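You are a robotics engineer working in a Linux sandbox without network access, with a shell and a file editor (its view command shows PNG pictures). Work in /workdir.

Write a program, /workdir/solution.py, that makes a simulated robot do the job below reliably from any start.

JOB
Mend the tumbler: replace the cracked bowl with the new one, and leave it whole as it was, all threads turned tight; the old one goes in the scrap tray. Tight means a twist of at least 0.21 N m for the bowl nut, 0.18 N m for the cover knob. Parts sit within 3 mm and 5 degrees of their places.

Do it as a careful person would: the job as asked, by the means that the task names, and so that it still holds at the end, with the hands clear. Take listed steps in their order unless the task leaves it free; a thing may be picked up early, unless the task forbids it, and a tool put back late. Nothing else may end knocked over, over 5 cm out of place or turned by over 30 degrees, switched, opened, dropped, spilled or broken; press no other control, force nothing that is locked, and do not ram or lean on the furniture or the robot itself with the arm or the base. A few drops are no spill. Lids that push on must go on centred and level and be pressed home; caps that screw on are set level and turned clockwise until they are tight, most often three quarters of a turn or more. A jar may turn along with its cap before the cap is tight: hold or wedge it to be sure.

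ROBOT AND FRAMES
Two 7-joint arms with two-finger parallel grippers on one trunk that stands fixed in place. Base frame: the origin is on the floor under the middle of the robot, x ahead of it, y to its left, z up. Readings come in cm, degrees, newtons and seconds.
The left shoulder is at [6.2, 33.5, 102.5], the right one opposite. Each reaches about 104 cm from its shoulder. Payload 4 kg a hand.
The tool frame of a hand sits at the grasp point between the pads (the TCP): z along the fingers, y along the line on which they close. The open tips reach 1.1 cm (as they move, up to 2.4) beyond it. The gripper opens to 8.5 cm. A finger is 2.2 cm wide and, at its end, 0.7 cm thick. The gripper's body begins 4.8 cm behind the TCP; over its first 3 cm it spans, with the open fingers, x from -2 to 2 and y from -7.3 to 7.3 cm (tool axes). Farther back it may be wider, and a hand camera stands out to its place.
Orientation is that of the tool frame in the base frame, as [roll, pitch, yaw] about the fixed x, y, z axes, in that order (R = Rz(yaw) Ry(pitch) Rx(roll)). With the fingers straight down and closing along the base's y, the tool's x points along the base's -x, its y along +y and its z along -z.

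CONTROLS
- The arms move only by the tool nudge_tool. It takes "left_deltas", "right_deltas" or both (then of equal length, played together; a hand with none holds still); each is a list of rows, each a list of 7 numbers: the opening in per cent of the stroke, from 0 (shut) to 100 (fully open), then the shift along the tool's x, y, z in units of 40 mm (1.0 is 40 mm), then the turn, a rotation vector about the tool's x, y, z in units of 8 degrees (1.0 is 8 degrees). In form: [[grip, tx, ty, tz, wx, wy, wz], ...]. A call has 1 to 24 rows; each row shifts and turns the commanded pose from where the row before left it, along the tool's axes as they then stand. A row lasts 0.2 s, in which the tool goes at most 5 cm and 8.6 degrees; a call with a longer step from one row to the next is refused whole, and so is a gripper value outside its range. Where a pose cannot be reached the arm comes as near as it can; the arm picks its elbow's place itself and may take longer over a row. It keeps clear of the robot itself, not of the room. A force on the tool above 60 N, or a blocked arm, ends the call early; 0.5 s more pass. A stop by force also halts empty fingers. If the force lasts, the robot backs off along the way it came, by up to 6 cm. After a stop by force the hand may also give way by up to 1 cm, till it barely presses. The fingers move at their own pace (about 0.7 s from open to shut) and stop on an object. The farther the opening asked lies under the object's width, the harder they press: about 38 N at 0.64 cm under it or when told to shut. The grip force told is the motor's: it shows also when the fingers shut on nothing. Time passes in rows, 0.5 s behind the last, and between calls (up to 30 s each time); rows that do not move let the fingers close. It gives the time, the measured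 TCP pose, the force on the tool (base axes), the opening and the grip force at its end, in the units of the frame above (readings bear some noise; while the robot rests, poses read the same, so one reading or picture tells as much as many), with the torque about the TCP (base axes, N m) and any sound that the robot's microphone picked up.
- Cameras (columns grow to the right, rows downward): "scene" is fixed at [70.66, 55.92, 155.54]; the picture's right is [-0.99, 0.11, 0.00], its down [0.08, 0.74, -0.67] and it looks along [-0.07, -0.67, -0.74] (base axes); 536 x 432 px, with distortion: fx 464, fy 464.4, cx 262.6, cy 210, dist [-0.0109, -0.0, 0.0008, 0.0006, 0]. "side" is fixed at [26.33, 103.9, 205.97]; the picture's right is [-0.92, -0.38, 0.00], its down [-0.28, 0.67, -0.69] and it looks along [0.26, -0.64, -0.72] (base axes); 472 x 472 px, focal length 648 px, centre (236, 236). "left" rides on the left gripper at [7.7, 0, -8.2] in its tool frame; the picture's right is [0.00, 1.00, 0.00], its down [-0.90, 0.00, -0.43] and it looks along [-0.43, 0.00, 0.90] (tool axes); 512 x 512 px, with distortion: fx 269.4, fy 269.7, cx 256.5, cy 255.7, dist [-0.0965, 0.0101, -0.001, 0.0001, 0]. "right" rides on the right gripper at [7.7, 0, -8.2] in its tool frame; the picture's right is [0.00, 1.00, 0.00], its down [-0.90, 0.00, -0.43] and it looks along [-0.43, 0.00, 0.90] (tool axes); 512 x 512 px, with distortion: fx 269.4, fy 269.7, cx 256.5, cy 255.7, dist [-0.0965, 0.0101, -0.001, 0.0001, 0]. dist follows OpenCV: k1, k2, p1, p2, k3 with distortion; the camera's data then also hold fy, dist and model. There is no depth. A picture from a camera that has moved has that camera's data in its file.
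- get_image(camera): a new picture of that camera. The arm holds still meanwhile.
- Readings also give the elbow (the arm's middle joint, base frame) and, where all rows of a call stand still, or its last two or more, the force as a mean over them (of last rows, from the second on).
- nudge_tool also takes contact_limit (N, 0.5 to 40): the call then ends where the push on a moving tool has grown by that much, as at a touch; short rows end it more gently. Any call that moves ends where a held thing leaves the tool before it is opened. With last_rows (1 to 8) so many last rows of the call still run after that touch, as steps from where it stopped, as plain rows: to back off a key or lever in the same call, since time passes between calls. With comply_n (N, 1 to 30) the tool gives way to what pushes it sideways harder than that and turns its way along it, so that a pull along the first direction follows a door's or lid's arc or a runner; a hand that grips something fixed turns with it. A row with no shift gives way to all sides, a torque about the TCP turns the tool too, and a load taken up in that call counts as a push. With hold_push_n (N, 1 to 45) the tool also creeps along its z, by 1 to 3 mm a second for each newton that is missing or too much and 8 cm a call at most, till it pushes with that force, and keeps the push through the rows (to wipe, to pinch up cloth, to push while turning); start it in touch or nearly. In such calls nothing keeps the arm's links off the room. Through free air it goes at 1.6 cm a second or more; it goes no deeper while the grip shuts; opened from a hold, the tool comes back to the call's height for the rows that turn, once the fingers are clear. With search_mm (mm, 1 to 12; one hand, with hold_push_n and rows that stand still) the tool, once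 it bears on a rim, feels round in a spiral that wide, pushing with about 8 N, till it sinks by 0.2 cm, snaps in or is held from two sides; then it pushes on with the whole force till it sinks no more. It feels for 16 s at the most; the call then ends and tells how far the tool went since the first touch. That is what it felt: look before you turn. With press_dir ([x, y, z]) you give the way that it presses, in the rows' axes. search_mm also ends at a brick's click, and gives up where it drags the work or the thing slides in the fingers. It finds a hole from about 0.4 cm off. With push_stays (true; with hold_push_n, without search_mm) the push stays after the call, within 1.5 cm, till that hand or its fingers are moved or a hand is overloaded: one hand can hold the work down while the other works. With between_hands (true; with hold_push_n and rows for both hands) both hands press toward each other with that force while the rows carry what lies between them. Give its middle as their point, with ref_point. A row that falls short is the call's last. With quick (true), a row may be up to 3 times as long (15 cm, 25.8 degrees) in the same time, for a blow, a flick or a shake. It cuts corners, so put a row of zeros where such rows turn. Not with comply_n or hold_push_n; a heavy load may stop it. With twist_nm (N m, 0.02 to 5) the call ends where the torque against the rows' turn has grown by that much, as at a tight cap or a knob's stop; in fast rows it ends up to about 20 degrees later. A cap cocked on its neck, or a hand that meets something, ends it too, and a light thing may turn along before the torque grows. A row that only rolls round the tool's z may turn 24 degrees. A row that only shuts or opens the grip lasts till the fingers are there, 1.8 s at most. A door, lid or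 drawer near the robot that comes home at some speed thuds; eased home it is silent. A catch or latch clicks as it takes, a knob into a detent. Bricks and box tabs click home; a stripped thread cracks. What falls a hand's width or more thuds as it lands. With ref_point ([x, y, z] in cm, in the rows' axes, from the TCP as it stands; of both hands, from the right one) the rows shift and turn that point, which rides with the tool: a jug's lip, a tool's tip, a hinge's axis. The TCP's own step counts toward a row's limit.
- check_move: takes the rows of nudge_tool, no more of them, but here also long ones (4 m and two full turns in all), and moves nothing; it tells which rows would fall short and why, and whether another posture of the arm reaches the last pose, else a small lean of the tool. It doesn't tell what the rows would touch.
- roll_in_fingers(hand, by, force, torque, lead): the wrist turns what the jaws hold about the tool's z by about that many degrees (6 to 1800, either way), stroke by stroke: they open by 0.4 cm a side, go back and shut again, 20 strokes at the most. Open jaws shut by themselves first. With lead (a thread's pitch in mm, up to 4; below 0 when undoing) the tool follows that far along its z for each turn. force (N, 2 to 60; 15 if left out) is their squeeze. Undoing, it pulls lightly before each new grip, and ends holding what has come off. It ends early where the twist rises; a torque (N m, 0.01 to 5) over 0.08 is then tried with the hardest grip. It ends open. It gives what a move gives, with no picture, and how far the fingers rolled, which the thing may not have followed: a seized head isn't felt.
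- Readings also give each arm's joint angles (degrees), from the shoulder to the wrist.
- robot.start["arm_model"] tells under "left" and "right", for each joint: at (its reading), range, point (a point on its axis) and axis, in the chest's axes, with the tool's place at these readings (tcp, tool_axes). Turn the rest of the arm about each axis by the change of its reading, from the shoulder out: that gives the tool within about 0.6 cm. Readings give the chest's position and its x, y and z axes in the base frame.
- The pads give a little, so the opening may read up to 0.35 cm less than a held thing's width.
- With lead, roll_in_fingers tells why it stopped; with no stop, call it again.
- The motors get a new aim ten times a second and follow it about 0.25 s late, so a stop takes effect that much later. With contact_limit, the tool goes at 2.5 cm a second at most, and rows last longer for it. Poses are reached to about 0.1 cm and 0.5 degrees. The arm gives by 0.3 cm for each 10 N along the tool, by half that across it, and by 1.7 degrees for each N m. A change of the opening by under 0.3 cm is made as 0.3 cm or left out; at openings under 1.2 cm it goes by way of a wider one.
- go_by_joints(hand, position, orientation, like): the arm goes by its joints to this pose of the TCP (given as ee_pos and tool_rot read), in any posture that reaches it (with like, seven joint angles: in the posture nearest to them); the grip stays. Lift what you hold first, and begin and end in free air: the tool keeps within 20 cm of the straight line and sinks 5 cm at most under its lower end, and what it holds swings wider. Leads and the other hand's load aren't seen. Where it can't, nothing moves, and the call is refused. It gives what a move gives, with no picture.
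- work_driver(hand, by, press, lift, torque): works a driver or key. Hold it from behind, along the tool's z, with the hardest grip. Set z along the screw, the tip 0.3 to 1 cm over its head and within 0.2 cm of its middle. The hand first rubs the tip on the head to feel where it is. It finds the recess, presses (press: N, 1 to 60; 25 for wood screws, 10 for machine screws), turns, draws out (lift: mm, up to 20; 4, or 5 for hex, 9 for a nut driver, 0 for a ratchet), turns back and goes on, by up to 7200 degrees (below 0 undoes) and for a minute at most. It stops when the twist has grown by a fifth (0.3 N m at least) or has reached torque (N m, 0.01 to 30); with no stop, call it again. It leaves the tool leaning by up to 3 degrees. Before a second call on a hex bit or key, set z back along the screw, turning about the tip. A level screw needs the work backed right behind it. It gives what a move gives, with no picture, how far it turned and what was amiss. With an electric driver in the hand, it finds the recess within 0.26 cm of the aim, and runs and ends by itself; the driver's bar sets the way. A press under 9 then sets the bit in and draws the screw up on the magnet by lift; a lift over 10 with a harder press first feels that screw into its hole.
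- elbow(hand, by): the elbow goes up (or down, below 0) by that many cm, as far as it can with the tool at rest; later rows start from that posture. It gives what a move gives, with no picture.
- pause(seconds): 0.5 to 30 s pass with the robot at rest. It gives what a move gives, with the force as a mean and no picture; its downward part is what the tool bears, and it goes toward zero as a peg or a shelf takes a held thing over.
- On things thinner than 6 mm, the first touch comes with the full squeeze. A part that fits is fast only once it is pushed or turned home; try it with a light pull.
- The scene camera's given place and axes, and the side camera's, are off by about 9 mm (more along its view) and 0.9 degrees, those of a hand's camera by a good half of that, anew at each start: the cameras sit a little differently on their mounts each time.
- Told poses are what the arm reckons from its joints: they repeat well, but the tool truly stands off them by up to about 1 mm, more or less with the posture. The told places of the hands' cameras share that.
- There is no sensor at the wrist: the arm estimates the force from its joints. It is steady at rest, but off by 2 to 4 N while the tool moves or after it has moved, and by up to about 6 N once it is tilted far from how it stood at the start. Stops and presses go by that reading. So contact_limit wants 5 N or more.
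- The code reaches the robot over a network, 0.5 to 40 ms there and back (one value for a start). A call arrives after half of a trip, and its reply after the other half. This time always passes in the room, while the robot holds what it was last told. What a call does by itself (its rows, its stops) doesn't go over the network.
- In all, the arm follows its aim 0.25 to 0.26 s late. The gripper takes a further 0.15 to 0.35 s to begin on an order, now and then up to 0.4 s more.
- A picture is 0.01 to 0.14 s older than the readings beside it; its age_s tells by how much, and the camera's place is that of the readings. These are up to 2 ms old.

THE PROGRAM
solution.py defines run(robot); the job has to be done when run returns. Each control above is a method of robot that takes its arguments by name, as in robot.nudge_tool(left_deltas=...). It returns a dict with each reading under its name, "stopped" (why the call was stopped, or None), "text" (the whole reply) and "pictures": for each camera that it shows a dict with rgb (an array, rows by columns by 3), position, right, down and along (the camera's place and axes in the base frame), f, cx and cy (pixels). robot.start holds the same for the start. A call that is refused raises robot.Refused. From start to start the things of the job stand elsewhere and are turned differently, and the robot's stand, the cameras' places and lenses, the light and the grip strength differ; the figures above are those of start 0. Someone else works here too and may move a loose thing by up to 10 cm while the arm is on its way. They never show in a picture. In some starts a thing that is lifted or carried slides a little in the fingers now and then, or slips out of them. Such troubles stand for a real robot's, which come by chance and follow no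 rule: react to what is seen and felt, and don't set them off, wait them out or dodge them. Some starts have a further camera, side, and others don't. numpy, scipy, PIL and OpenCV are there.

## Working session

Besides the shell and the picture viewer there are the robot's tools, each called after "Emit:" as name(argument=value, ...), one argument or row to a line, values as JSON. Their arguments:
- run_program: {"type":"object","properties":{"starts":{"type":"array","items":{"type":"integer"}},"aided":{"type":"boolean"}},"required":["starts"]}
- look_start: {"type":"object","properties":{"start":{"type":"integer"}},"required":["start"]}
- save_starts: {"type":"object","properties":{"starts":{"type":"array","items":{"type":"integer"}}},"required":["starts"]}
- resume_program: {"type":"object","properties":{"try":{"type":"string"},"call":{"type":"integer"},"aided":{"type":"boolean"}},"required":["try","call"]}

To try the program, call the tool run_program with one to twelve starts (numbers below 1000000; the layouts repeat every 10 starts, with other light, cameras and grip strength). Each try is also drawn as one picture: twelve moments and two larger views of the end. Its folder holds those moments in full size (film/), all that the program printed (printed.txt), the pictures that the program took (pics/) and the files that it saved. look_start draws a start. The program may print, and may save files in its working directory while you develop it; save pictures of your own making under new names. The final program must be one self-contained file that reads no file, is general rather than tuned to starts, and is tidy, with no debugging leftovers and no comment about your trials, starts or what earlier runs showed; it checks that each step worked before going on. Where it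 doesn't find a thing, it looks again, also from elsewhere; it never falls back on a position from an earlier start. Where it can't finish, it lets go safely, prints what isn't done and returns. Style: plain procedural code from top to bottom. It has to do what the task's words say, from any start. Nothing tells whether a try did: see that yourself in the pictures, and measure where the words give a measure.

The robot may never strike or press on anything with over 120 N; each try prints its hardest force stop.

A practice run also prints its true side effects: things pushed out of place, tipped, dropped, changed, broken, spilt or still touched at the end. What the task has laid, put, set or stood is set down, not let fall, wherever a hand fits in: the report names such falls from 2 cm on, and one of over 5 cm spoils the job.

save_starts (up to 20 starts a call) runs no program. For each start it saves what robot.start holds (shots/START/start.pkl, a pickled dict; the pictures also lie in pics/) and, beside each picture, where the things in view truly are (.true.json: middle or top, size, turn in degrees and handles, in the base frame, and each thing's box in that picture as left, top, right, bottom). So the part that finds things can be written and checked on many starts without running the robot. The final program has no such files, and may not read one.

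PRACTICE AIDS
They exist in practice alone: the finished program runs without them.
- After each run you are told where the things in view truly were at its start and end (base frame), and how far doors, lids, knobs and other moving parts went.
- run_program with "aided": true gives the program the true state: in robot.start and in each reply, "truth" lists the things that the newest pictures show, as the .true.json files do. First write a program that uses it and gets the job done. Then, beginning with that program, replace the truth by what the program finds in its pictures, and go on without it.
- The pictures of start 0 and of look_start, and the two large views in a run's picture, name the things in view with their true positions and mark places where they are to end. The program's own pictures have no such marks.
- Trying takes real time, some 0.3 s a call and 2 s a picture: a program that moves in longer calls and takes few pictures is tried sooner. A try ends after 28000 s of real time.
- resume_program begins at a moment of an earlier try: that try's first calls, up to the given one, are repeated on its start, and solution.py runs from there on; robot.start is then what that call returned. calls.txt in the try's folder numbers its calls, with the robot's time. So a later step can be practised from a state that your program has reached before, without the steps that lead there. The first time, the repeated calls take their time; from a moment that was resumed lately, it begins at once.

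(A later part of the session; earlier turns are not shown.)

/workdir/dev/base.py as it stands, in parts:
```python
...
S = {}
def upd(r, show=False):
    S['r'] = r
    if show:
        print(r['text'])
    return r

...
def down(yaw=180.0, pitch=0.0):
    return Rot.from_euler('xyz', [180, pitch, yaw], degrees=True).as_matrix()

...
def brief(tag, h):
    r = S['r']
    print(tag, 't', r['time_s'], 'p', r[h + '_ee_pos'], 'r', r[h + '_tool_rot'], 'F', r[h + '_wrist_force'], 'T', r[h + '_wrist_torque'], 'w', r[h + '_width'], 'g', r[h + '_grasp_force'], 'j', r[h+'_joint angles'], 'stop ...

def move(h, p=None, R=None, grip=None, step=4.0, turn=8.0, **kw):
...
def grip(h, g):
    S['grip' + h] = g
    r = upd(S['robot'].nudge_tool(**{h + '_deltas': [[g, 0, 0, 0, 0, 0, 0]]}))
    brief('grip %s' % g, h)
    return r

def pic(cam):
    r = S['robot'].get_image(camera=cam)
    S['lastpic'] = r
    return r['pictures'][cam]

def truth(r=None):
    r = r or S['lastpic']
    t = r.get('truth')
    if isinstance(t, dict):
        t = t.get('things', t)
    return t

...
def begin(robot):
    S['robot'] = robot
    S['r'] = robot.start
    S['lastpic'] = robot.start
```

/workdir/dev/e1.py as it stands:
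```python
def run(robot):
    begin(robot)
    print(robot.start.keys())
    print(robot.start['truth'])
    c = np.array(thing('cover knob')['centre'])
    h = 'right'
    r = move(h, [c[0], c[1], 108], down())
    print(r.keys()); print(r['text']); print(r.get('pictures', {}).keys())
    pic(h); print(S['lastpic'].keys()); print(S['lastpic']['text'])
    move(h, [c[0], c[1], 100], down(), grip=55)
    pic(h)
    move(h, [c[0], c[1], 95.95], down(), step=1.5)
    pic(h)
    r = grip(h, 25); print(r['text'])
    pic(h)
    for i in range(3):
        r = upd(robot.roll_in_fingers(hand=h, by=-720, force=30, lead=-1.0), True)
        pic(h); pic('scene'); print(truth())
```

View /workdir/runs/002_start0/film.png

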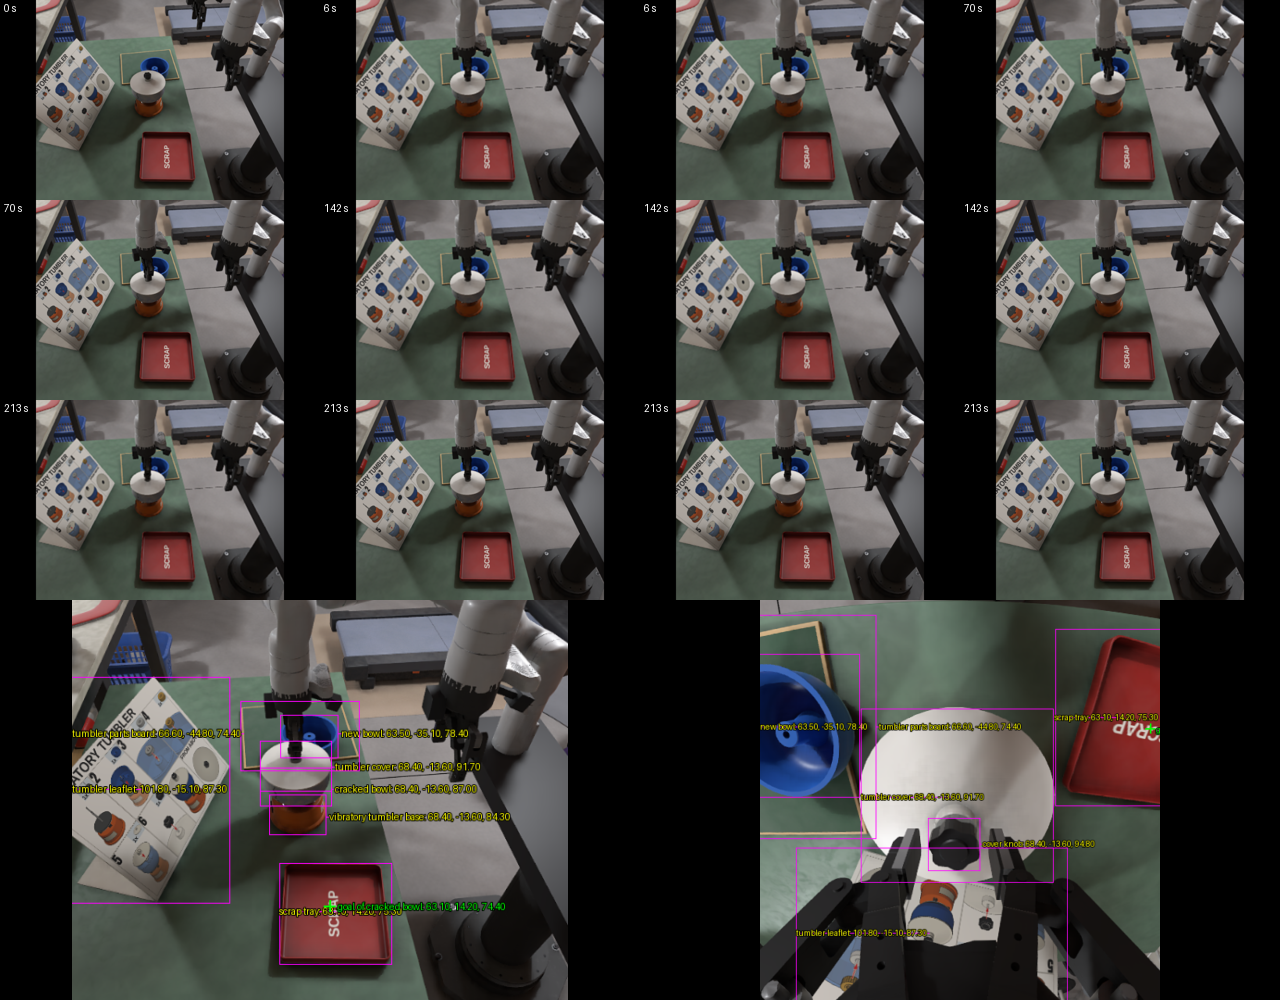

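```bash
cd /workdir; cat > dev/mont.py <<'EOF'
import sys,cv2,numpy as np
# usage: mont.py out cols scale [crop x0,y0,x1,y1|-] files...
out,cols,sc,crop=sys.argv[1],int(sys.argv[2]),float(sys.argv[3]),sys.argv[4]
ims=[]
for f in sys.argv[5:]:
    im=cv2.imread(f)
    if crop!='-':
        x0,y0,x1,y1=map(int,crop.split(','));im=im[y0:y1,x0:x1]
    im=cv2.resize(im,None,fx=sc,fy=sc,interpolation=cv2.INTER_CUBIC if sc>1 else cv2.INTER_AREA)
    p=f.split('/')
    cv2.putText(im,(p[-3][:14]+' ' if len(p)>2 else '')+p[-1][:-4],(3,14),0,0.45,(0,255,255),1)
    ims.append(im)
H=max(i.shape[0] for i in ims);W=max(i.shape[1] for i in ims)
rows=(len(ims)+cols-1)//cols
M=np.zeros((H*rows,W*cols,3),np.uint8)
for k,i in enumerate(ims): M[k//cols*H:k//cols*H+i.shape[0],k%cols*W:k%cols*W+i.shape[1]]=i
cv2.imwrite(out,M)
EOF
python3 dev/mont.py v/a.png 3 1.2 - runs/002_start0/pics/0{02,04,07,09,12,20}_right.png; grep -o "'name': 'cover knob[^}]*" runs/002_start0/printed.txt
```

```text
'name': 'cover knob', 'centre': [68.4, -13.6, 94.4], 'size': [3.0, 3.0, 1.8], 'yaw': -85.0, 'tilt': 0, 'foot_top_z': [93.5, 95.2]
'name': 'cover knob', 'centre': [68.4, -13.6, 94.5], 'size': [3.0, 3.0, 1.8], 'yaw': 109.0, 'tilt': 0, 'foot_top_z': [93.6, 95.4]
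'name': 'cover knob', 'centre': [68.4, -13.6, 94.7], 'size': [3.0, 3.0, 1.8], 'yaw': 100.0, 'tilt': 0, 'foot_top_z': [93.8, 95.5]
'name': 'cover knob', 'centre': [68.4, -13.6, 94.8], 'size': [3.0, 3.0, 1.8], 'yaw': 101.0, 'tilt': 0, 'foot_top_z': [93.9, 95.7]
```

View /workdir/v/a.png

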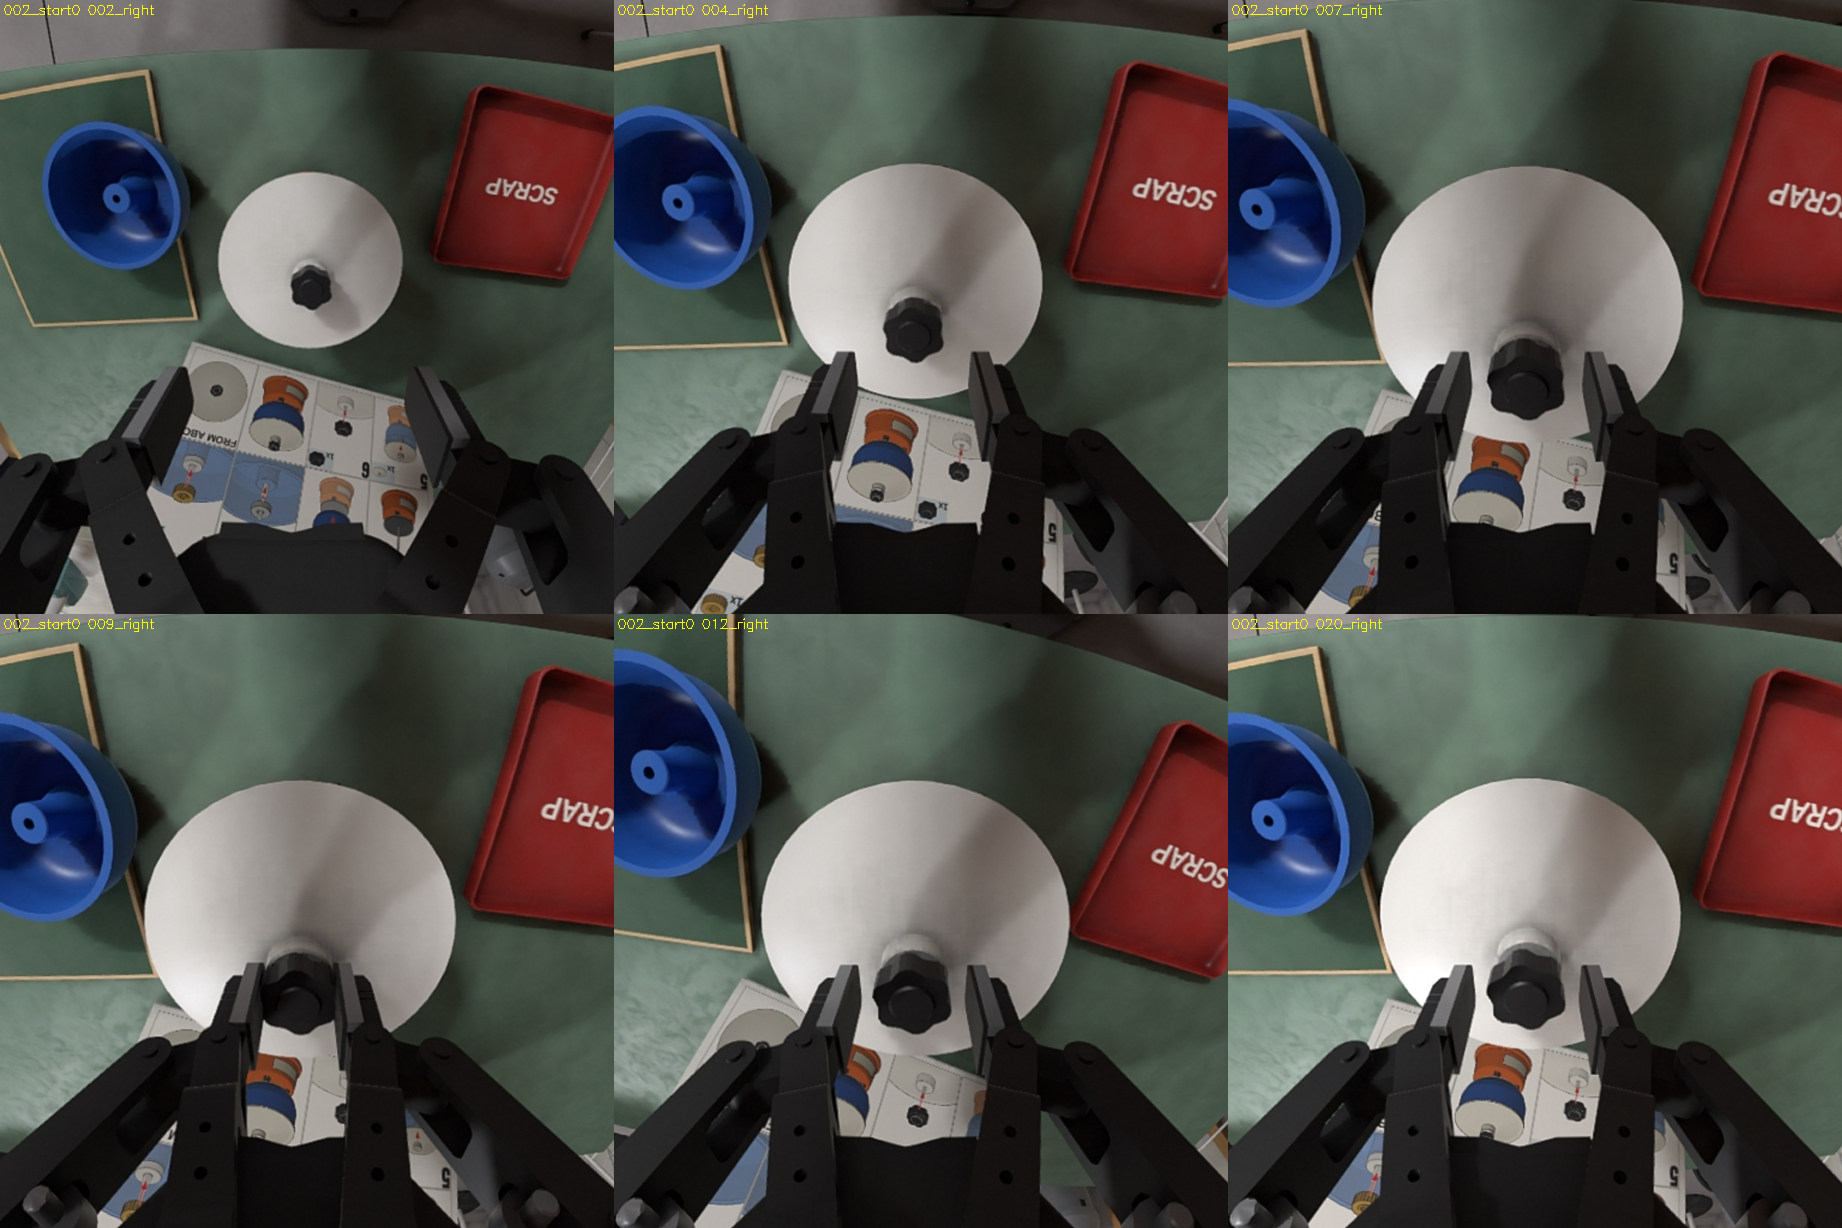

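```bash
cd /workdir; ls -l --time-style=full-iso dev/e1.py runs/002_start0/ runs/002_start0/pics/020_right.png; cat >> dev/base.py <<'EOF'

def tr(*names):
    for x in truth() or []:
        if 'centre' in x and (not names or any(n in x['name'] for n in names)):
            print('   T', x['name'], x['centre'], x['size'], 'yaw', x['yaw'], 'tilt', x['tilt'], x['foot_top_z'])

def extra():
    skip = ('left_', 'right_', 'chest', 'time_s')
    for l in S['r']['text'].split('\n'):
        if not l.startswith(skip):
            print('   >', l)

def roll(h, **kw):
    r = upd(S['robot'].roll_in_fingers(hand=h, **kw))
    brief('roll %s' % kw, h); extra()
    return r
EOF
cat > dev/e2.py <<'EOF'
def run(robot):
    begin(robot)
    upd(robot.pause(seconds=0.5))
    h = 'right'
    c = np.array([68.4, -13.6])
    S['gripright'] = 52
    move(h, [c[0], c[1], 96.4], down())
    for i in range(3):
        r = roll(h, by=-1800, force=20, lead=-0.8)
        pic(h); tr('knob')
        if r[h + '_grasp_force'] > 5:
            break
EOF
cat dev/base.py dev/e2.py > solution.py
```

```text
-rw-r--r-- 1 agent agent    666 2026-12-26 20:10:31.683723528 +0000 dev/e1.py
-rw-r--r-- 1 agent agent 299311 1970-01-01 00:00:00.000000000 +0000 runs/002_start0/pics/020_right.png

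runs/002_start0/:
total 1016
-rw-r--r-- 1 agent agent     351 1970-01-01 00:00:00.000000000 +0000 calls.txt
drwxr-xr-x 2 agent agent    4096 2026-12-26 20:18:54.887723528 +0000 film
-rw-r--r-- 1 agent agent 1008137 1970-01-01 00:00:00.000000000 +0000 film.png
drwxr-xr-x 2 agent agent    4096 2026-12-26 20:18:34.503355455 +0000 pics
-rw-r--r-- 1 agent agent   10513 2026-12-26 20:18:34.519723528 +0000 printed.txt
-rw-r--r-- 1 agent agent    3011 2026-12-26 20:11:06.463849548 +0000 solution.py
```

Emit:
resume_program(
  try="002_start0",
  call=15,
  aided=true,
)

```text
start 0: the program ran to its end; ended at 234 s after 4 calls; force stops 0; side effects: vibe knob is still touched; picture: runs/003_start0/film.png
truly, at the start (base frame, cm): vibratory tumbler base middle [68.4, -13.6, 84.3], turned -85.0 degrees; new bowl middle [63.5, -35.1, 78.4], turned -175.0 degrees; tumbler cover middle [68.4, -13.6, 91.7], turned -85.0 degrees; cover knob middle [68.4, -13.6, 94.4], turned -85.0 degrees; cracked bowl middle [68.4, -13.6, 87.0], turned -85.0 degrees; scrap tray top [63.1, 14.2, 74.4], turned -96.0 degrees; scrap tray middle [63.1, 14.2, 75.3], turned -96.0 degrees; tumbler parts board middle [66.6, -44.8, 74.4], turned -87.0 degrees
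truly, at the end (base frame, cm): vibratory tumbler base middle [68.4, -13.6, 84.3], turned -85.0 degrees; new bowl middle [63.5, -35.1, 78.4], turned -175.0 degrees; tumbler cover middle [68.4, -13.6, 91.7], turned -85.0 degrees; cover knob middle [68.4, -13.7, 95.3], turned -79.0 degrees; cracked bowl middle [68.4, -13.6, 87.0], turned -85.0 degrees; scrap tray top [63.1, 14.2, 74.4], turned -96.0 degrees; tumbler leaflet middle [101.8, -15.1, 87.3], turned -109.0 degrees; scrap tray middle [63.1, 14.2, 75.3], turned -96.0 degrees; tumbler parts board middle [66.6, -44.8, 74.4], turned -87.0 degrees
move->[ 68.4 -13.6  96.4] t 214.5 p [68.44, -13.61, 96.38] r [-179.7, 0.1, 179.9] F [0.6, 0.6, 0.4] T [-0.11, 0.18, 0.03] w 4.45 g 0.1 j [10.4, 55.7, -25.6, 35.7, 21.2, 91.3, 154.9] stop None
roll {'by': -1800, 'force': 20, 'lead': -0.8} t 234.1 p [68.43, -13.68, 96.93] r [-179.7, 0.4, 180.0] F [0.3, 0.9, -0.8] T [-0.19, 0.16, 0.01] w 2.92 g 38.3 j [10.5, 55.4, -25.6, 35.5, 21.3, 91.7, 155.0] stop it has come off its thread and is still held
   > fingers rolled: -180.0
   > strokes: 2
   > stopped: it has come off its thread and is still held
   T cover knob [68.4, -13.7, 95.3] [3.0, 3.0, 1.8] yaw -79.0 tilt 0 [94.4, 96.2]
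```

```bash
cd /workdir; cat > dev/e3.py <<'EOF'
def run(robot):
    begin(robot)
    h = 'right'
    c = np.array([68.4, -13.6])
    S['gripright'] = 20
    move(h, [c[0], c[1], 99], down(), step=1.5)
    pic(h); tr('knob')
    move(h, [57, -52, 99], down())
    move(h, [57, -52, 79], down())
    pic(h); tr('knob')
    move(h, [57, -52, 76], down(), step=0.3, contact_limit=6); extra()
    grip(h, 55)
    pic(h); tr('knob')
    move(h, [57, -52, 99], down())
    move(h, [c[0], c[1], 99], down())
    pic(h); tr('cover', 'base')
    move(h, [c[0], c[1], 94.5], down(), step=1.5)
    pic(h)
    grip(h, 15)
    move(h, [c[0], c[1], 101], down(), step=1.0)
    pic(h); pic('scene'); tr()
    move(h, [70, -53, 101], down())
    move(h, [70, -53, 82], down())
    move(h, [70, -53, 78], down(), step=0.3, contact_limit=6); extra()
    grip(h, 55)
    pic(h); tr('cover')
    move(h, [70, -53, 101], down())
    move(h, [c[0], c[1], 101], down())
    pic(h); tr(); pic('scene')
    move(h, [c[0], c[1], 97.5], down())
    pic(h); 
    move(h, [c[0]-3, c[1], 93.5], down(180, 40))
    pic(h); tr()
EOF
cat dev/base.py dev/e3.py > solution.py; cat runs/003_start0/calls.txt
```

```text
1 3.3 s nudge_tool
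2 3.3 s get_image
3 4.7 s nudge_tool
4 4.8 s get_image
5 5.9 s nudge_tool
6 6.0 s get_image
7 7.8 s nudge_tool
8 7.9 s get_image
9 70.0 s roll_in_fingers
10 70.0 s get_image
11 70.0 s get_image
12 141.9 s roll_in_fingers
13 141.9 s get_image
14 142.0 s get_image
15 212.8 s roll_in_fingers
16 213.8 s pause
17 214.5 s nudge_tool
18 234.1 s roll_in_fingers
19 234.1 s get_image
```

Emit:
resume_program(
  try="003_start0",
  call=18,
  aided=true,
)

```text
start 0: the program ran to its end; ended at 272 s after 30 calls; force stops 0; side effects: none; picture: runs/004_start0/film.png
truly, at the start (base frame, cm): vibratory tumbler base middle [68.4, -13.6, 84.3], turned -85.0 degrees; new bowl middle [63.5, -35.1, 78.4], turned -175.0 degrees; tumbler cover middle [68.4, -13.6, 91.7], turned -85.0 degrees; cover knob middle [68.4, -13.6, 94.4], turned -85.0 degrees; cracked bowl middle [68.4, -13.6, 87.0], turned -85.0 degrees; scrap tray top [63.1, 14.2, 74.4], turned -96.0 degrees; scrap tray middle [63.1, 14.2, 75.3], turned -96.0 degrees; tumbler parts board middle [66.6, -44.8, 74.4], turned -87.0 degrees
truly, at the end (base frame, cm): vibratory tumbler base middle [68.4, -13.6, 84.3], turned -85.0 degrees; new bowl middle [63.5, -35.1, 78.4], turned -175.0 degrees; spacer washer middle [68.4, -13.6, 89.5], turned -85.0 degrees; tumbler cover middle [69.9, -53.0, 76.7], turned -85.0 degrees; bowl nut middle [68.4, -13.6, 90.7], turned -85.0 degrees; cover knob middle [57.0, -51.9, 75.8], turned -79.0 degrees; cracked bowl middle [68.4, -13.6, 87.0], turned -85.0 degrees; scrap tray top [63.1, 14.2, 74.4], turned -96.0 degrees; scrap tray middle [63.1, 14.2, 75.3], turned -96.0 degrees; tumbler parts board middle [66.6, -44.8, 74.4], turned -87.0 degrees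; tumbler leaflet middle [101.8, -15.1, 87.3], turned -109.0 degrees
. -53. 101.] t 264.8 p [69.91, -53.01, 92.07] r [-179.9, 0.2, 179.6] F [-0.8, -0.3, 0.1] T [0.03, -0.02, -0.02] w 4.69 g 0.1 j [-31.4, 76.4, -101.1, 34.8, 91.3, 107.2, 175.1] stop None
move->[ 68.4 -13.6 101. ] t 268.3 p [68.39, -13.71, 101.09] r [179.8, -0.1, 179.9] F [1.3, 0.3, 0.1] T [-0.12, 0.4, 0.04] w 4.69 g 0.0 j [6.6, 65.4, -84.8, 24.3, 74.5, 110.2, 147.3] stop None
   T vibratory tumbler base [68.4, -13.6, 84.3] [14.0, 14.0, 20.6] yaw -85.0 tilt 0 [74.0, 94.6]
   T new bowl [63.5, -35.1, 78.4] [15.3, 15.3, 7.0] yaw -175.0 tilt 0 [74.9, 81.9]
   T spacer washer [68.4, -13.6, 89.5] [3.0, 3.0, 0.9] yaw -85.0 tilt 0 [89.1, 90.0]
   T tumbler cover [69.9, -53.0, 76.7] [15.6, 15.6, 3.6] yaw -85.0 tilt 0 [74.9, 78.5]
   T bowl nut [68.4, -13.6, 90.7] [3.0, 3.0, 1.4] yaw -85.0 tilt 0 [90.0, 91.4]
   T cover knob [57.0, -51.9, 75.8] [3.0, 3.0, 1.8] yaw -79.0 tilt 0 [74.9, 76.6]
   T cracked bowl [68.4, -13.6, 87.0] [15.3, 15.3, 7.0] yaw -85.0 tilt 0 [83.5, 90.5]
   T tumbler leaflet [101.8, -15.1, 87.3] [42.0, 19.3, 26.5] yaw -109.0 tilt 0 [74.0, 100.5]
   T scrap tray [63.1, 14.2, 75.3] [21.0, 21.0, 2.6] yaw -96.0 tilt 0 [74.0, 76.6]
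   T tumbler parts board [66.6, -44.8, 74.4] [28.0, 32.0, 0.9] yaw -87.0 tilt 0 [74.0, 74.9]
move->[ 68.4 -13.6  97.5] t 269.9 p [68.44, -13.54, 97.49] r [179.9, -0.1, 180.0] F [0.6, 0.8, -1.3] T [-0.2, 0.13, 0.04] w 4.69 g 0.0 j [3.4, 68.4, -88.3, 32.3, 76.5, 107.2, 142.6] stop None
move->[ 65.4 -13.6  93.5] t 271.8 p [65.36, -13.7, 93.49] r [180.0, 40.2, -179.9] F [1.3, -0.9, 1.1] T [0.0, 0.49, 0.13] w 4.69 g 0.1 j [-16.3, 63.4, -85.0, 102.0, 105.6, 77.6, 89.6] stop None
   T vibratory tumbler base [68.4, -13.6, 84.3] [14.0, 14.0, 20.6] yaw -85.0 tilt 0 [74.0, 94.6]
   T new bowl [63.5, -35.1, 78.4] [15.3, 15.3, 7.0] yaw -175.0 tilt 0 [74.9, 81.9]
   T spacer washer [68.4, -13.6, 89.5] [3.0, 3.0, 0.9] yaw -85.0 tilt 0 [89.1, 90.0]
   T tumbler cover [69.9, -53.0, 76.7] [15.6, 15.6, 3.6] yaw -85.0 tilt 0 [74.9, 78.5]
   T bowl nut [68.4, -13.6, 90.7] [3.0, 3.0, 1.4] yaw -85.0 tilt 0 [90.0, 91.4]
   T cover knob [57.0, -51.9, 75.8] [3.0, 3.0, 1.8] yaw -79.0 tilt 0 [74.9, 76.6]
   T cracked bowl [68.4, -13.6, 87.0] [15.3, 15.3, 7.0] yaw -85.0 tilt 0 [83.5, 90.5]
   T scrap tray [63.1, 14.2, 75.3] [21.0, 21.0, 2.6] yaw -96.0 tilt 0 [74.0, 76.6]
   T tumbler parts board [66.6, -44.8, 74.4] [28.0, 32.0, 0.9] yaw -87.0 tilt 0 [74.0, 74.9]
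   T tumbler leaflet [101.8, -15.1, 87.3] [42.0, 19.3, 26.5] yaw -109.0 tilt 0 [74.0, 100.5]
```

```bash
cd /workdir; d=$(ls -d runs/* | tail -1); cat $d/printed.txt; ls $d/pics | grep png
```

```text
move->[ 68.4 -13.6  99. ] t 235.0 p [68.37, -13.61, 98.99] r [-179.7, -0.2, 180.0] F [0.5, 1.0, -1.1] T [-0.19, 0.17, 0.1] w 2.92 g 37.5 j [11.4, 56.0, -25.4, 30.0, 21.2, 96.6, 156.1] stop None
   T cover knob [68.4, -13.6, 97.4] [3.0, 3.0, 1.8] yaw -79.0 tilt 1 [96.5, 98.3]
move->[ 57. -52.  99.] t 237.8 p [57.06, -51.99, 98.81] r [179.9, 0.2, -180.0] F [1.2, 1.6, -0.8] T [-0.25, 0.24, -0.03] w 2.92 g 37.7 j [-46.8, 45.8, -57.7, 67.8, 37.4, 84.6, 175.1] stop None
move->[ 57. -52.  79.] t 239.4 p [57.01, -51.97, 79.05] r [-179.9, 0.2, 180.0] F [0.6, 0.7, 0.2] T [-0.12, 0.25, 0.03] w 2.92 g 37.9 j [-45.6, 58.0, -48.7, 83.4, 47.4, 60.1, 166.3] stop None
   T cover knob [57.0, -52.0, 77.4] [3.0, 3.0, 1.8] yaw -79.0 tilt 0 [76.5, 78.3]
move->[ 57. -52.  76.] t 241.6 p [56.98, -51.9, 77.4] r [-180.0, 0.1, 180.0] F [0.5, 0.1, 0.9] T [-0.06, 0.3, 0.13] w 2.92 g 38.3 j [-45.2, 59.4, -47.7, 83.9, 48.3, 58.5, 165.6] stop stopped in row 8 (right hand): the force on the tool changed by as much as was asked; the commanded pose now lies on the row's line, as far along as the tool got
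   > right joints allow a turn about the tool's z of: [360.0, -20.0]
   > stopped in row 8 (right hand): the force on the tool changed by as much as was asked; the commanded pose now lies on the row's line, as far along as the tool got
grip 55 t 242.7 p [56.98, -51.9, 77.39] r [-180.0, 0.1, 180.0] F [1.0, 0.2, 0.3] T [-0.07, 0.29, 0.13] w 4.73 g 0.0 j [-45.2, 59.4, -47.7, 83.9, 48.3, 58.5, 165.6] stop None
   T cover knob [57.0, -51.9, 75.8] [3.0, 3.0, 1.8] yaw -79.0 tilt 0 [74.9, 76.6]
move->[ 57. -52.  99.] t 245.2 p [57.16, -52.15, 98.92] r [179.6, -0.2, 179.9] F [0.5, 0.0, -0.3] T [-0.05, 0.09, 0.09] w 4.73 g 0.0 j [-46.7, 46.4, -58.0, 66.6, 37.6, 85.7, 175.3] stop None
move->[ 68.4 -13.6  99. ] t 248.7 p [68.3, -13.61, 99.0] r [-179.9, 0.0, -179.7] F [0.6, -0.1, -1.7] T [-0.03, 0.13, -0.01] w 4.73 g 0.0 j [7.3, 58.8, -47.4, 30.4, 39.6, 98.9, 150.9] stop None
   T vibratory tumbler base [68.4, -13.6, 84.3] [14.0, 14.0, 20.6] yaw -85.0 tilt 0 [74.0, 94.6]
   T tumbler cover [68.4, -13.6, 91.7] [15.6, 15.6, 3.6] yaw -85.0 tilt 0 [89.9, 93.5]
   T cover knob [57.0, -51.9, 75.8] [3.0, 3.0, 1.8] yaw -79.0 tilt 0 [74.9, 76.6]
move->[ 68.4 -13.6  94.5] t 250.9 p [68.51, -13.53, 94.5] r [-179.8, 0.0, 179.8] F [0.1, -0.1, -0.6] T [-0.1, 0.07, 0.05] w 4.73 g 0.1 j [4.8, 60.4, -49.2, 37.7, 41.3, 92.6, 147.4] stop None
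grip 15 t 252.0 p [68.5, -13.57, 94.6] r [-179.7, 0.0, 179.8] F [1.6, -1.4, 3.0] T [-0.03, 0.39, 0.06] w 2.96 g 37.8 j [4.9, 60.4, -49.1, 37.6, 41.4, 92.7, 147.4] stop None
move->[ 68.4 -13.6 101. ] t 254.2 p [68.35, -13.7, 100.83] r [179.8, 0.1, 179.8] F [1.4, 0.3, -0.6] T [-0.12, 0.3, 0.08] w 2.96 g 38.0 j [8.3, 58.9, -48.3, 26.0, 40.7, 102.2, 151.8] stop None
   T vibratory tumbler base [68.4, -13.6, 84.3] [14.0, 14.0, 20.6] yaw -85.0 tilt 0 [74.0, 94.6]
   T new bowl [63.5, -35.1, 78.4] [15.3, 15.3, 7.0] yaw -175.0 tilt 0 [74.9, 81.9]
   T spacer washer [68.4, -13.6, 89.5] [3.0, 3.0, 0.9] yaw -85.0 tilt 0 [89.1, 90.0]
   T tumbler cover [68.3, -13.7, 98.0] [15.6, 15.6, 3.6] yaw -85.0 tilt 1 [96.1, 99.8]
   T cover knob [57.0, -51.9, 75.8] [3.0, 3.0, 1.8] yaw -79.0 tilt 0 [74.9, 76.6]
   T cracked bowl [68.4, -13.6, 87.0] [15.3, 15.3, 7.0] yaw -85.0 tilt 0 [83.5, 90.5]
   T tumbler leaflet [101.8, -15.1, 87.3] [42.0, 19.3, 26.5] yaw -109.0 tilt 0 [74.0, 100.5]
   T scrap tray [63.1, 14.2, 75.3] [21.0, 21.0, 2.6] yaw -96.0 tilt 0 [74.0, 76.6]
   T tumbler parts board [66.6, -44.8, 74.4] [28.0, 32.0, 0.9] yaw -87.0 tilt 0 [74.0, 74.9]
move->[ 70. -53. 101.] t 257.9 p [69.76, -47.1, 100.84] r [179.9, 0.0, 179.6] F [1.8, 0.7, -1.6] T [-0.09, 0.3, -0.02] w 2.96 g 37.8 j [-23.0, 68.4, -100.0, 25.3, 89.1, 113.7, 175.2] stop None
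move->[ 70. -53.  82.] t 259.4 p [69.97, -52.95, 82.1] r [179.8, 0.0, -179.9] F [0.8, 0.5, -0.4] T [-0.08, 0.14, 0.06] w 2.96 g 37.8 j [-35.0, 84.7, -98.7, 44.2, 92.3, 99.8, 170.8] stop None
move->[ 70. -53.  78.] t 262.1 p [69.99, -52.89, 79.61] r [-179.8, 0.0, -179.9] F [0.2, 0.3, 1.0] T [-0.08, 0.14, 0.04] w 2.96 g 38.1 j [-35.5, 86.3, -97.0, 45.8, 92.4, 97.6, 169.8] stop stopped in row 11 (right hand): the force on the tool changed by as much as was asked; the commanded pose now lies on the row's line, as far along as the tool got
   > right joints allow a turn about the tool's z of: [340.0, 0.0]
   > stopped in row 11 (right hand): the force on the tool changed by as much as was asked; the commanded pose now lies on the row's line, as far along as the tool got
grip 55 t 263.4 p [69.98, -52.98, 79.62] r [-179.8, 0.0, -179.9] F [0.4, 0.1, 0.7] T [-0.04, 0.16, 0.05] w 4.69 g 0.0 j [-35.6, 86.3, -96.9, 45.7, 92.4, 97.5, 169.9] stop None
   T tumbler cover [69.9, -53.0, 76.7] [15.6, 15.6, 3.6] yaw -85.0 tilt 0 [74.9, 78.5]
   T cover knob [57.0, -51.9, 75.8] [3.0, 3.0, 1.8] yaw -79.0 tilt 0 [74.9, 76.6]
move->[ 70. -53. 101.] t 264.8 p [69.91, -53.01, 92.07] r [-179.9, 0.2, 179.6] F [-0.8, -0.3, 0.1] T [0.03, -0.02, -0.02] w 4.69 g 0.1 j [-31.4, 76.4, -101.1, 34.8, 91.3, 107.2, 175.1] stop None
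move->[ 68.4 -13.6 101. ] t 268.3 p [68.39, -13.71, 101.09] r [179.8, -0.1, 179.9] F [1.3, 0.3, 0.1] T [-0.12, 0.4, 0.04] w 4.69 g 0.0 j [6.6, 65.4, -84.8, 24.3, 74.5, 110.2, 147.3] stop None
   T vibratory tumbler base [68.4, -13.6, 84.3] [14.0, 14.0, 20.6] yaw -85.0 tilt 0 [74.0, 94.6]
   T new bowl [63.5, -35.1, 78.4] [15.3, 15.3, 7.0] yaw -175.0 tilt 0 [74.9, 81.9]
   T spacer washer [68.4, -13.6, 89.5] [3.0, 3.0, 0.9] yaw -85.0 tilt 0 [89.1, 90.0]
   T tumbler cover [69.9, -53.0, 76.7] [15.6, 15.6, 3.6] yaw -85.0 tilt 0 [74.9, 78.5]
   T bowl nut [68.4, -13.6, 90.7] [3.0, 3.0, 1.4] yaw -85.0 tilt 0 [90.0, 91.4]
   T cover knob [57.0, -51.9, 75.8] [3.0, 3.0, 1.8] yaw -79.0 tilt 0 [74.9, 76.6]
   T cracked bowl [68.4, -13.6, 87.0] [15.3, 15.3, 7.0] yaw -85.0 tilt 0 [83.5, 90.5]
   T tumbler leaflet [101.8, -15.1, 87.3] [42.0, 19.3, 26.5] yaw -109.0 tilt 0 [74.0, 100.5]
   T scrap tray [63.1, 14.2, 75.3] [21.0, 21.0, 2.6] yaw -96.0 tilt 0 [74.0, 76.6]
   T tumbler parts board [66.6, -44.8, 74.4] [28.0, 32.0, 0.9] yaw -87.0 tilt 0 [74.0, 74.9]
move->[ 68.4 -13.6  97.5] t 269.9 p [68.44, -13.54, 97.49] r [179.9, -0.1, 180.0] F [0.6, 0.8, -1.3] T [-0.2, 0.13, 0.04] w 4.69 g 0.0 j [3.4, 68.4, -88.3, 32.3, 76.5, 107.2, 142.6] stop None
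move->[ 65.4 -13.6  93.5] t 271.8 p [65.36, -13.7, 93.49] r [180.0, 40.2, -179.9] F [1.3, -0.9, 1.1] T [0.0, 0.49, 0.13] w 4.69 g 0.1 j [-16.3, 63.4, -85.0, 102.0, 105.6, 77.6, 89.6] stop None
   T vibratory tumbler base [68.4, -13.6, 84.3] [14.0, 14.0, 20.6] yaw -85.0 tilt 0 [74.0, 94.6]
   T new bowl [63.5, -35.1, 78.4] [15.3, 15.3, 7.0] yaw -175.0 tilt 0 [74.9, 81.9]
   T spacer washer [68.4, -13.6, 89.5] [3.0, 3.0, 0.9] yaw -85.0 tilt 0 [89.1, 90.0]
   T tumbler cover [69.9, -53.0, 76.7] [15.6, 15.6, 3.6] yaw -85.0 tilt 0 [74.9, 78.5]
   T bowl nut [68.4, -13.6, 90.7] [3.0, 3.0, 1.4] yaw -85.0 tilt 0 [90.0, 91.4]
   T cover knob [57.0, -51.9, 75.8] [3.0, 3.0, 1.8] yaw -79.0 tilt 0 [74.9, 76.6]
   T cracked bowl [68.4, -13.6, 87.0] [15.3, 15.3, 7.0] yaw -85.0 tilt 0 [83.5, 90.5]
   T scrap tray [63.1, 14.2, 75.3] [21.0, 21.0, 2.6] yaw -96.0 tilt 0 [74.0, 76.6]
   T tumbler parts board [66.6, -44.8, 74.4] [28.0, 32.0, 0.9] yaw -87.0 tilt 0 [74.0, 74.9]
   T tumbler leaflet [101.8, -15.1, 87.3] [42.0, 19.3, 26.5] yaw -109.0 tilt 0 [74.0, 100.5]
027_right.png
030_right.png
033_right.png
037_right.png
039_right.png
042_right.png
043_scene.png
048_right.png
052_right.png
053_scene.png
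055_right.png
057_right.png
```

```bash
cd /workdir; python3 dev/mont.py v/a.png 3 1.2 - runs/004_start0/pics/0{27,30,37,42,52,55}_right.png;  python3 dev/mont.py v/b.png 1 3.5 100,100,420,450 runs/004_start0/pics/057_right.png; cat runs/004_start0/calls.txt | tail -32
```

```text
17 214.5 s nudge_tool
18 234.1 s roll_in_fingers
19 235.0 s nudge_tool
20 235.1 s get_image
21 237.8 s nudge_tool
22 239.4 s nudge_tool
23 239.4 s get_image
24 241.6 s nudge_tool
25 242.7 s nudge_tool
26 242.8 s get_image
27 245.2 s nudge_tool
28 248.7 s nudge_tool
29 248.8 s get_image
30 250.9 s nudge_tool
31 250.9 s get_image
32 252.0 s nudge_tool
33 254.2 s nudge_tool
34 254.2 s get_image
35 254.2 s get_image
36 257.9 s nudge_tool
37 259.4 s nudge_tool
38 262.1 s nudge_tool
39 263.4 s nudge_tool
40 263.4 s get_image
41 264.8 s nudge_tool
42 268.3 s nudge_tool
43 268.3 s get_image
44 268.4 s get_image
45 269.9 s nudge_tool
46 269.9 s get_image
47 271.8 s nudge_tool
48 271.8 s get_image
```

View /workdir/v/a.png

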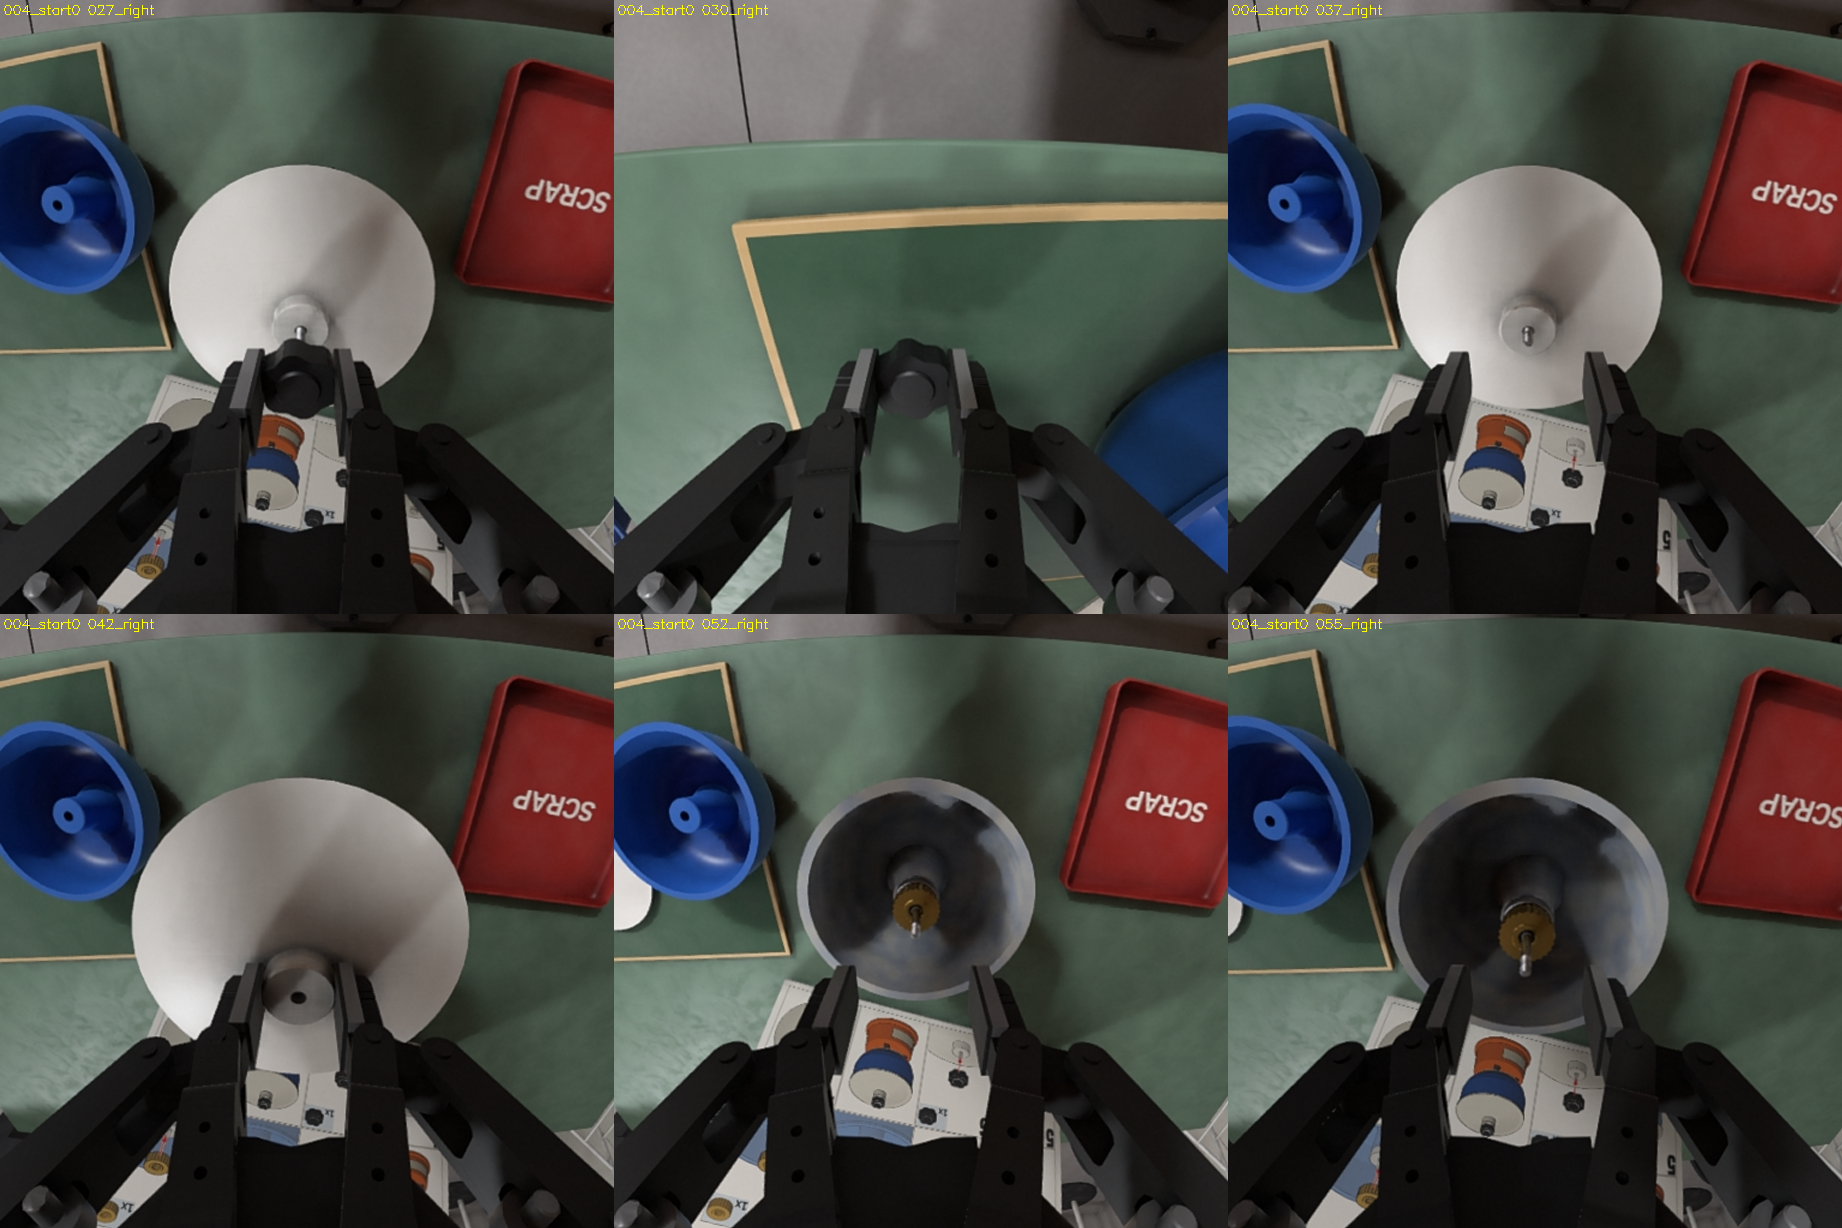

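View /workdir/v/b.png

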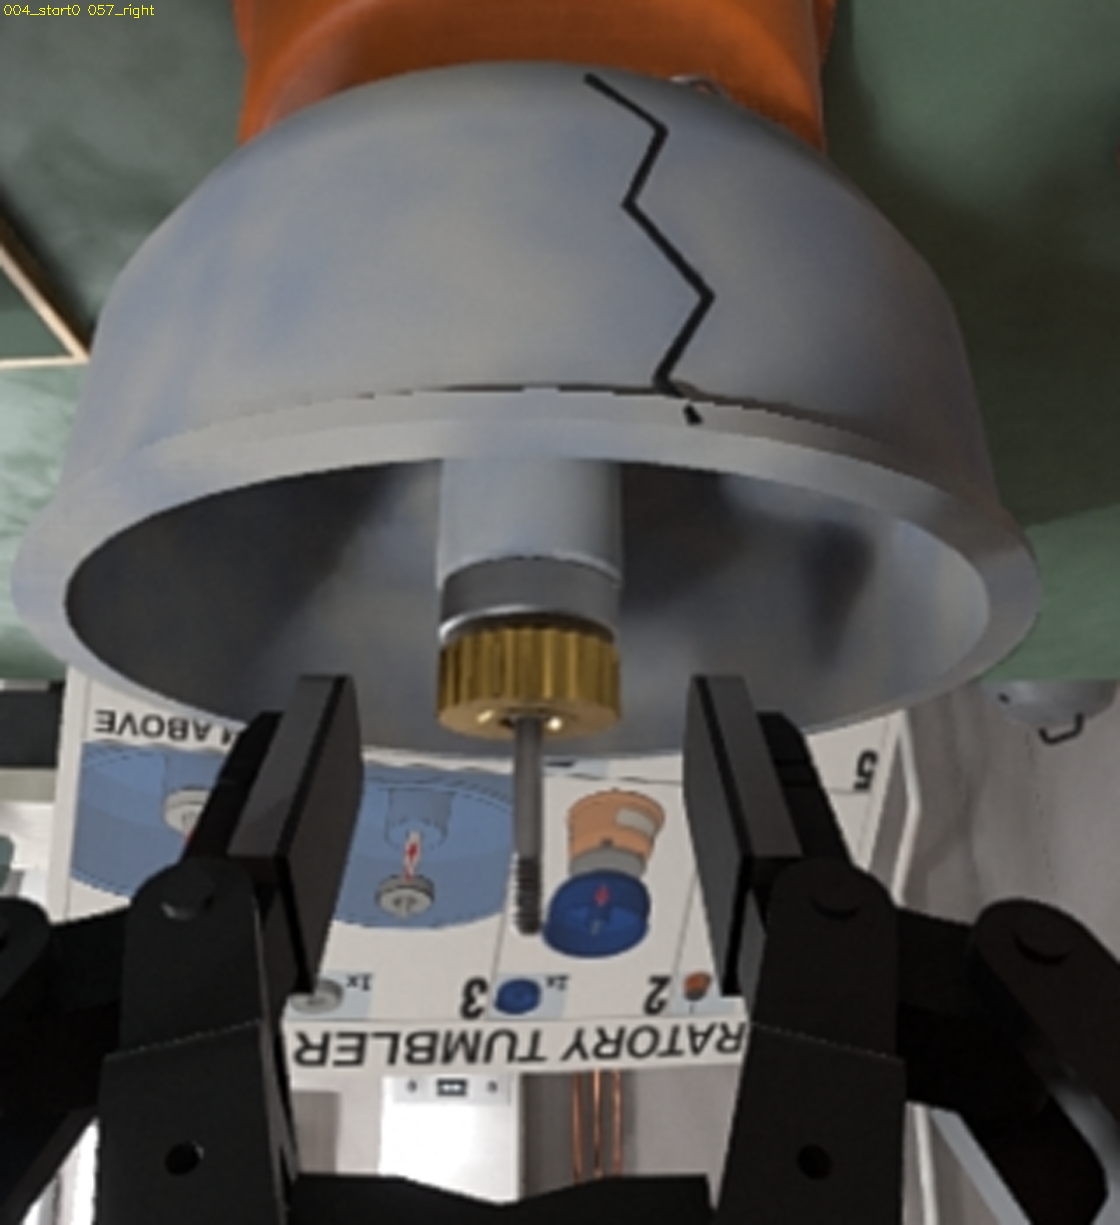

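```bash
cd /workdir; cat >> dev/base.py <<'EOF'

def nudge(h, rows, tag='nudge', **kw):
    r = upd(S['robot'].nudge_tool(**{h + '_deltas': [[float(v) for v in x] for x in rows]}, **kw))
    S['grip' + h] = rows[-1][0]
    brief(tag, h)
    return r

def spin(h, deg, per=24.0, tz=0.0, **kw):
    n = int(np.ceil(abs(deg) / per))
    g = S['grip' + h]
    return nudge(h, [[g, 0, 0, tz / 4 / n, 0, 0, deg / n / 8]] * n, 'spin %s' % deg, **kw)
EOF
cat > dev/e4.py <<'EOF'
def run(robot):
    begin(robot)
    h = 'right'
    c = np.array([68.4, -13.6])
    S['gripright'] = 50
    upd(robot.elbow(hand=h, by=20)); brief('elbow', h); extra()
    spin(h, 300); extra()
    move(h, [c[0], c[1], 92.5], down(-120), step=1.5)
    pic(h)
    grip(h, 20)
    for i in range(10):
        spin(h, -5)
    pic(h); tr('nut', 'base', 'washer', 'cracked')
    for i in range(14):
        r = spin(h, 5)
        if abs(r[h + '_wrist_torque'][2]) > 0.36:
            break
    pic(h); tr('nut', 'base', 'washer', 'cracked')
    spin(h, -280)
    pic(h); tr('nut', 'base', 'washer', 'cracked')
    for i in range(2):
        grip(h, 44)
        spin(h, 300)
        grip(h, 20)
        try:
            spin(h, -300, tz=-0.08)
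        except robot.Refused as e:
            print('refused', e)
            spin(h, -300)
        pic(h); tr('nut', 'base')
EOF
cat dev/base.py dev/e4.py > solution.py
```

```text
(no output)
```

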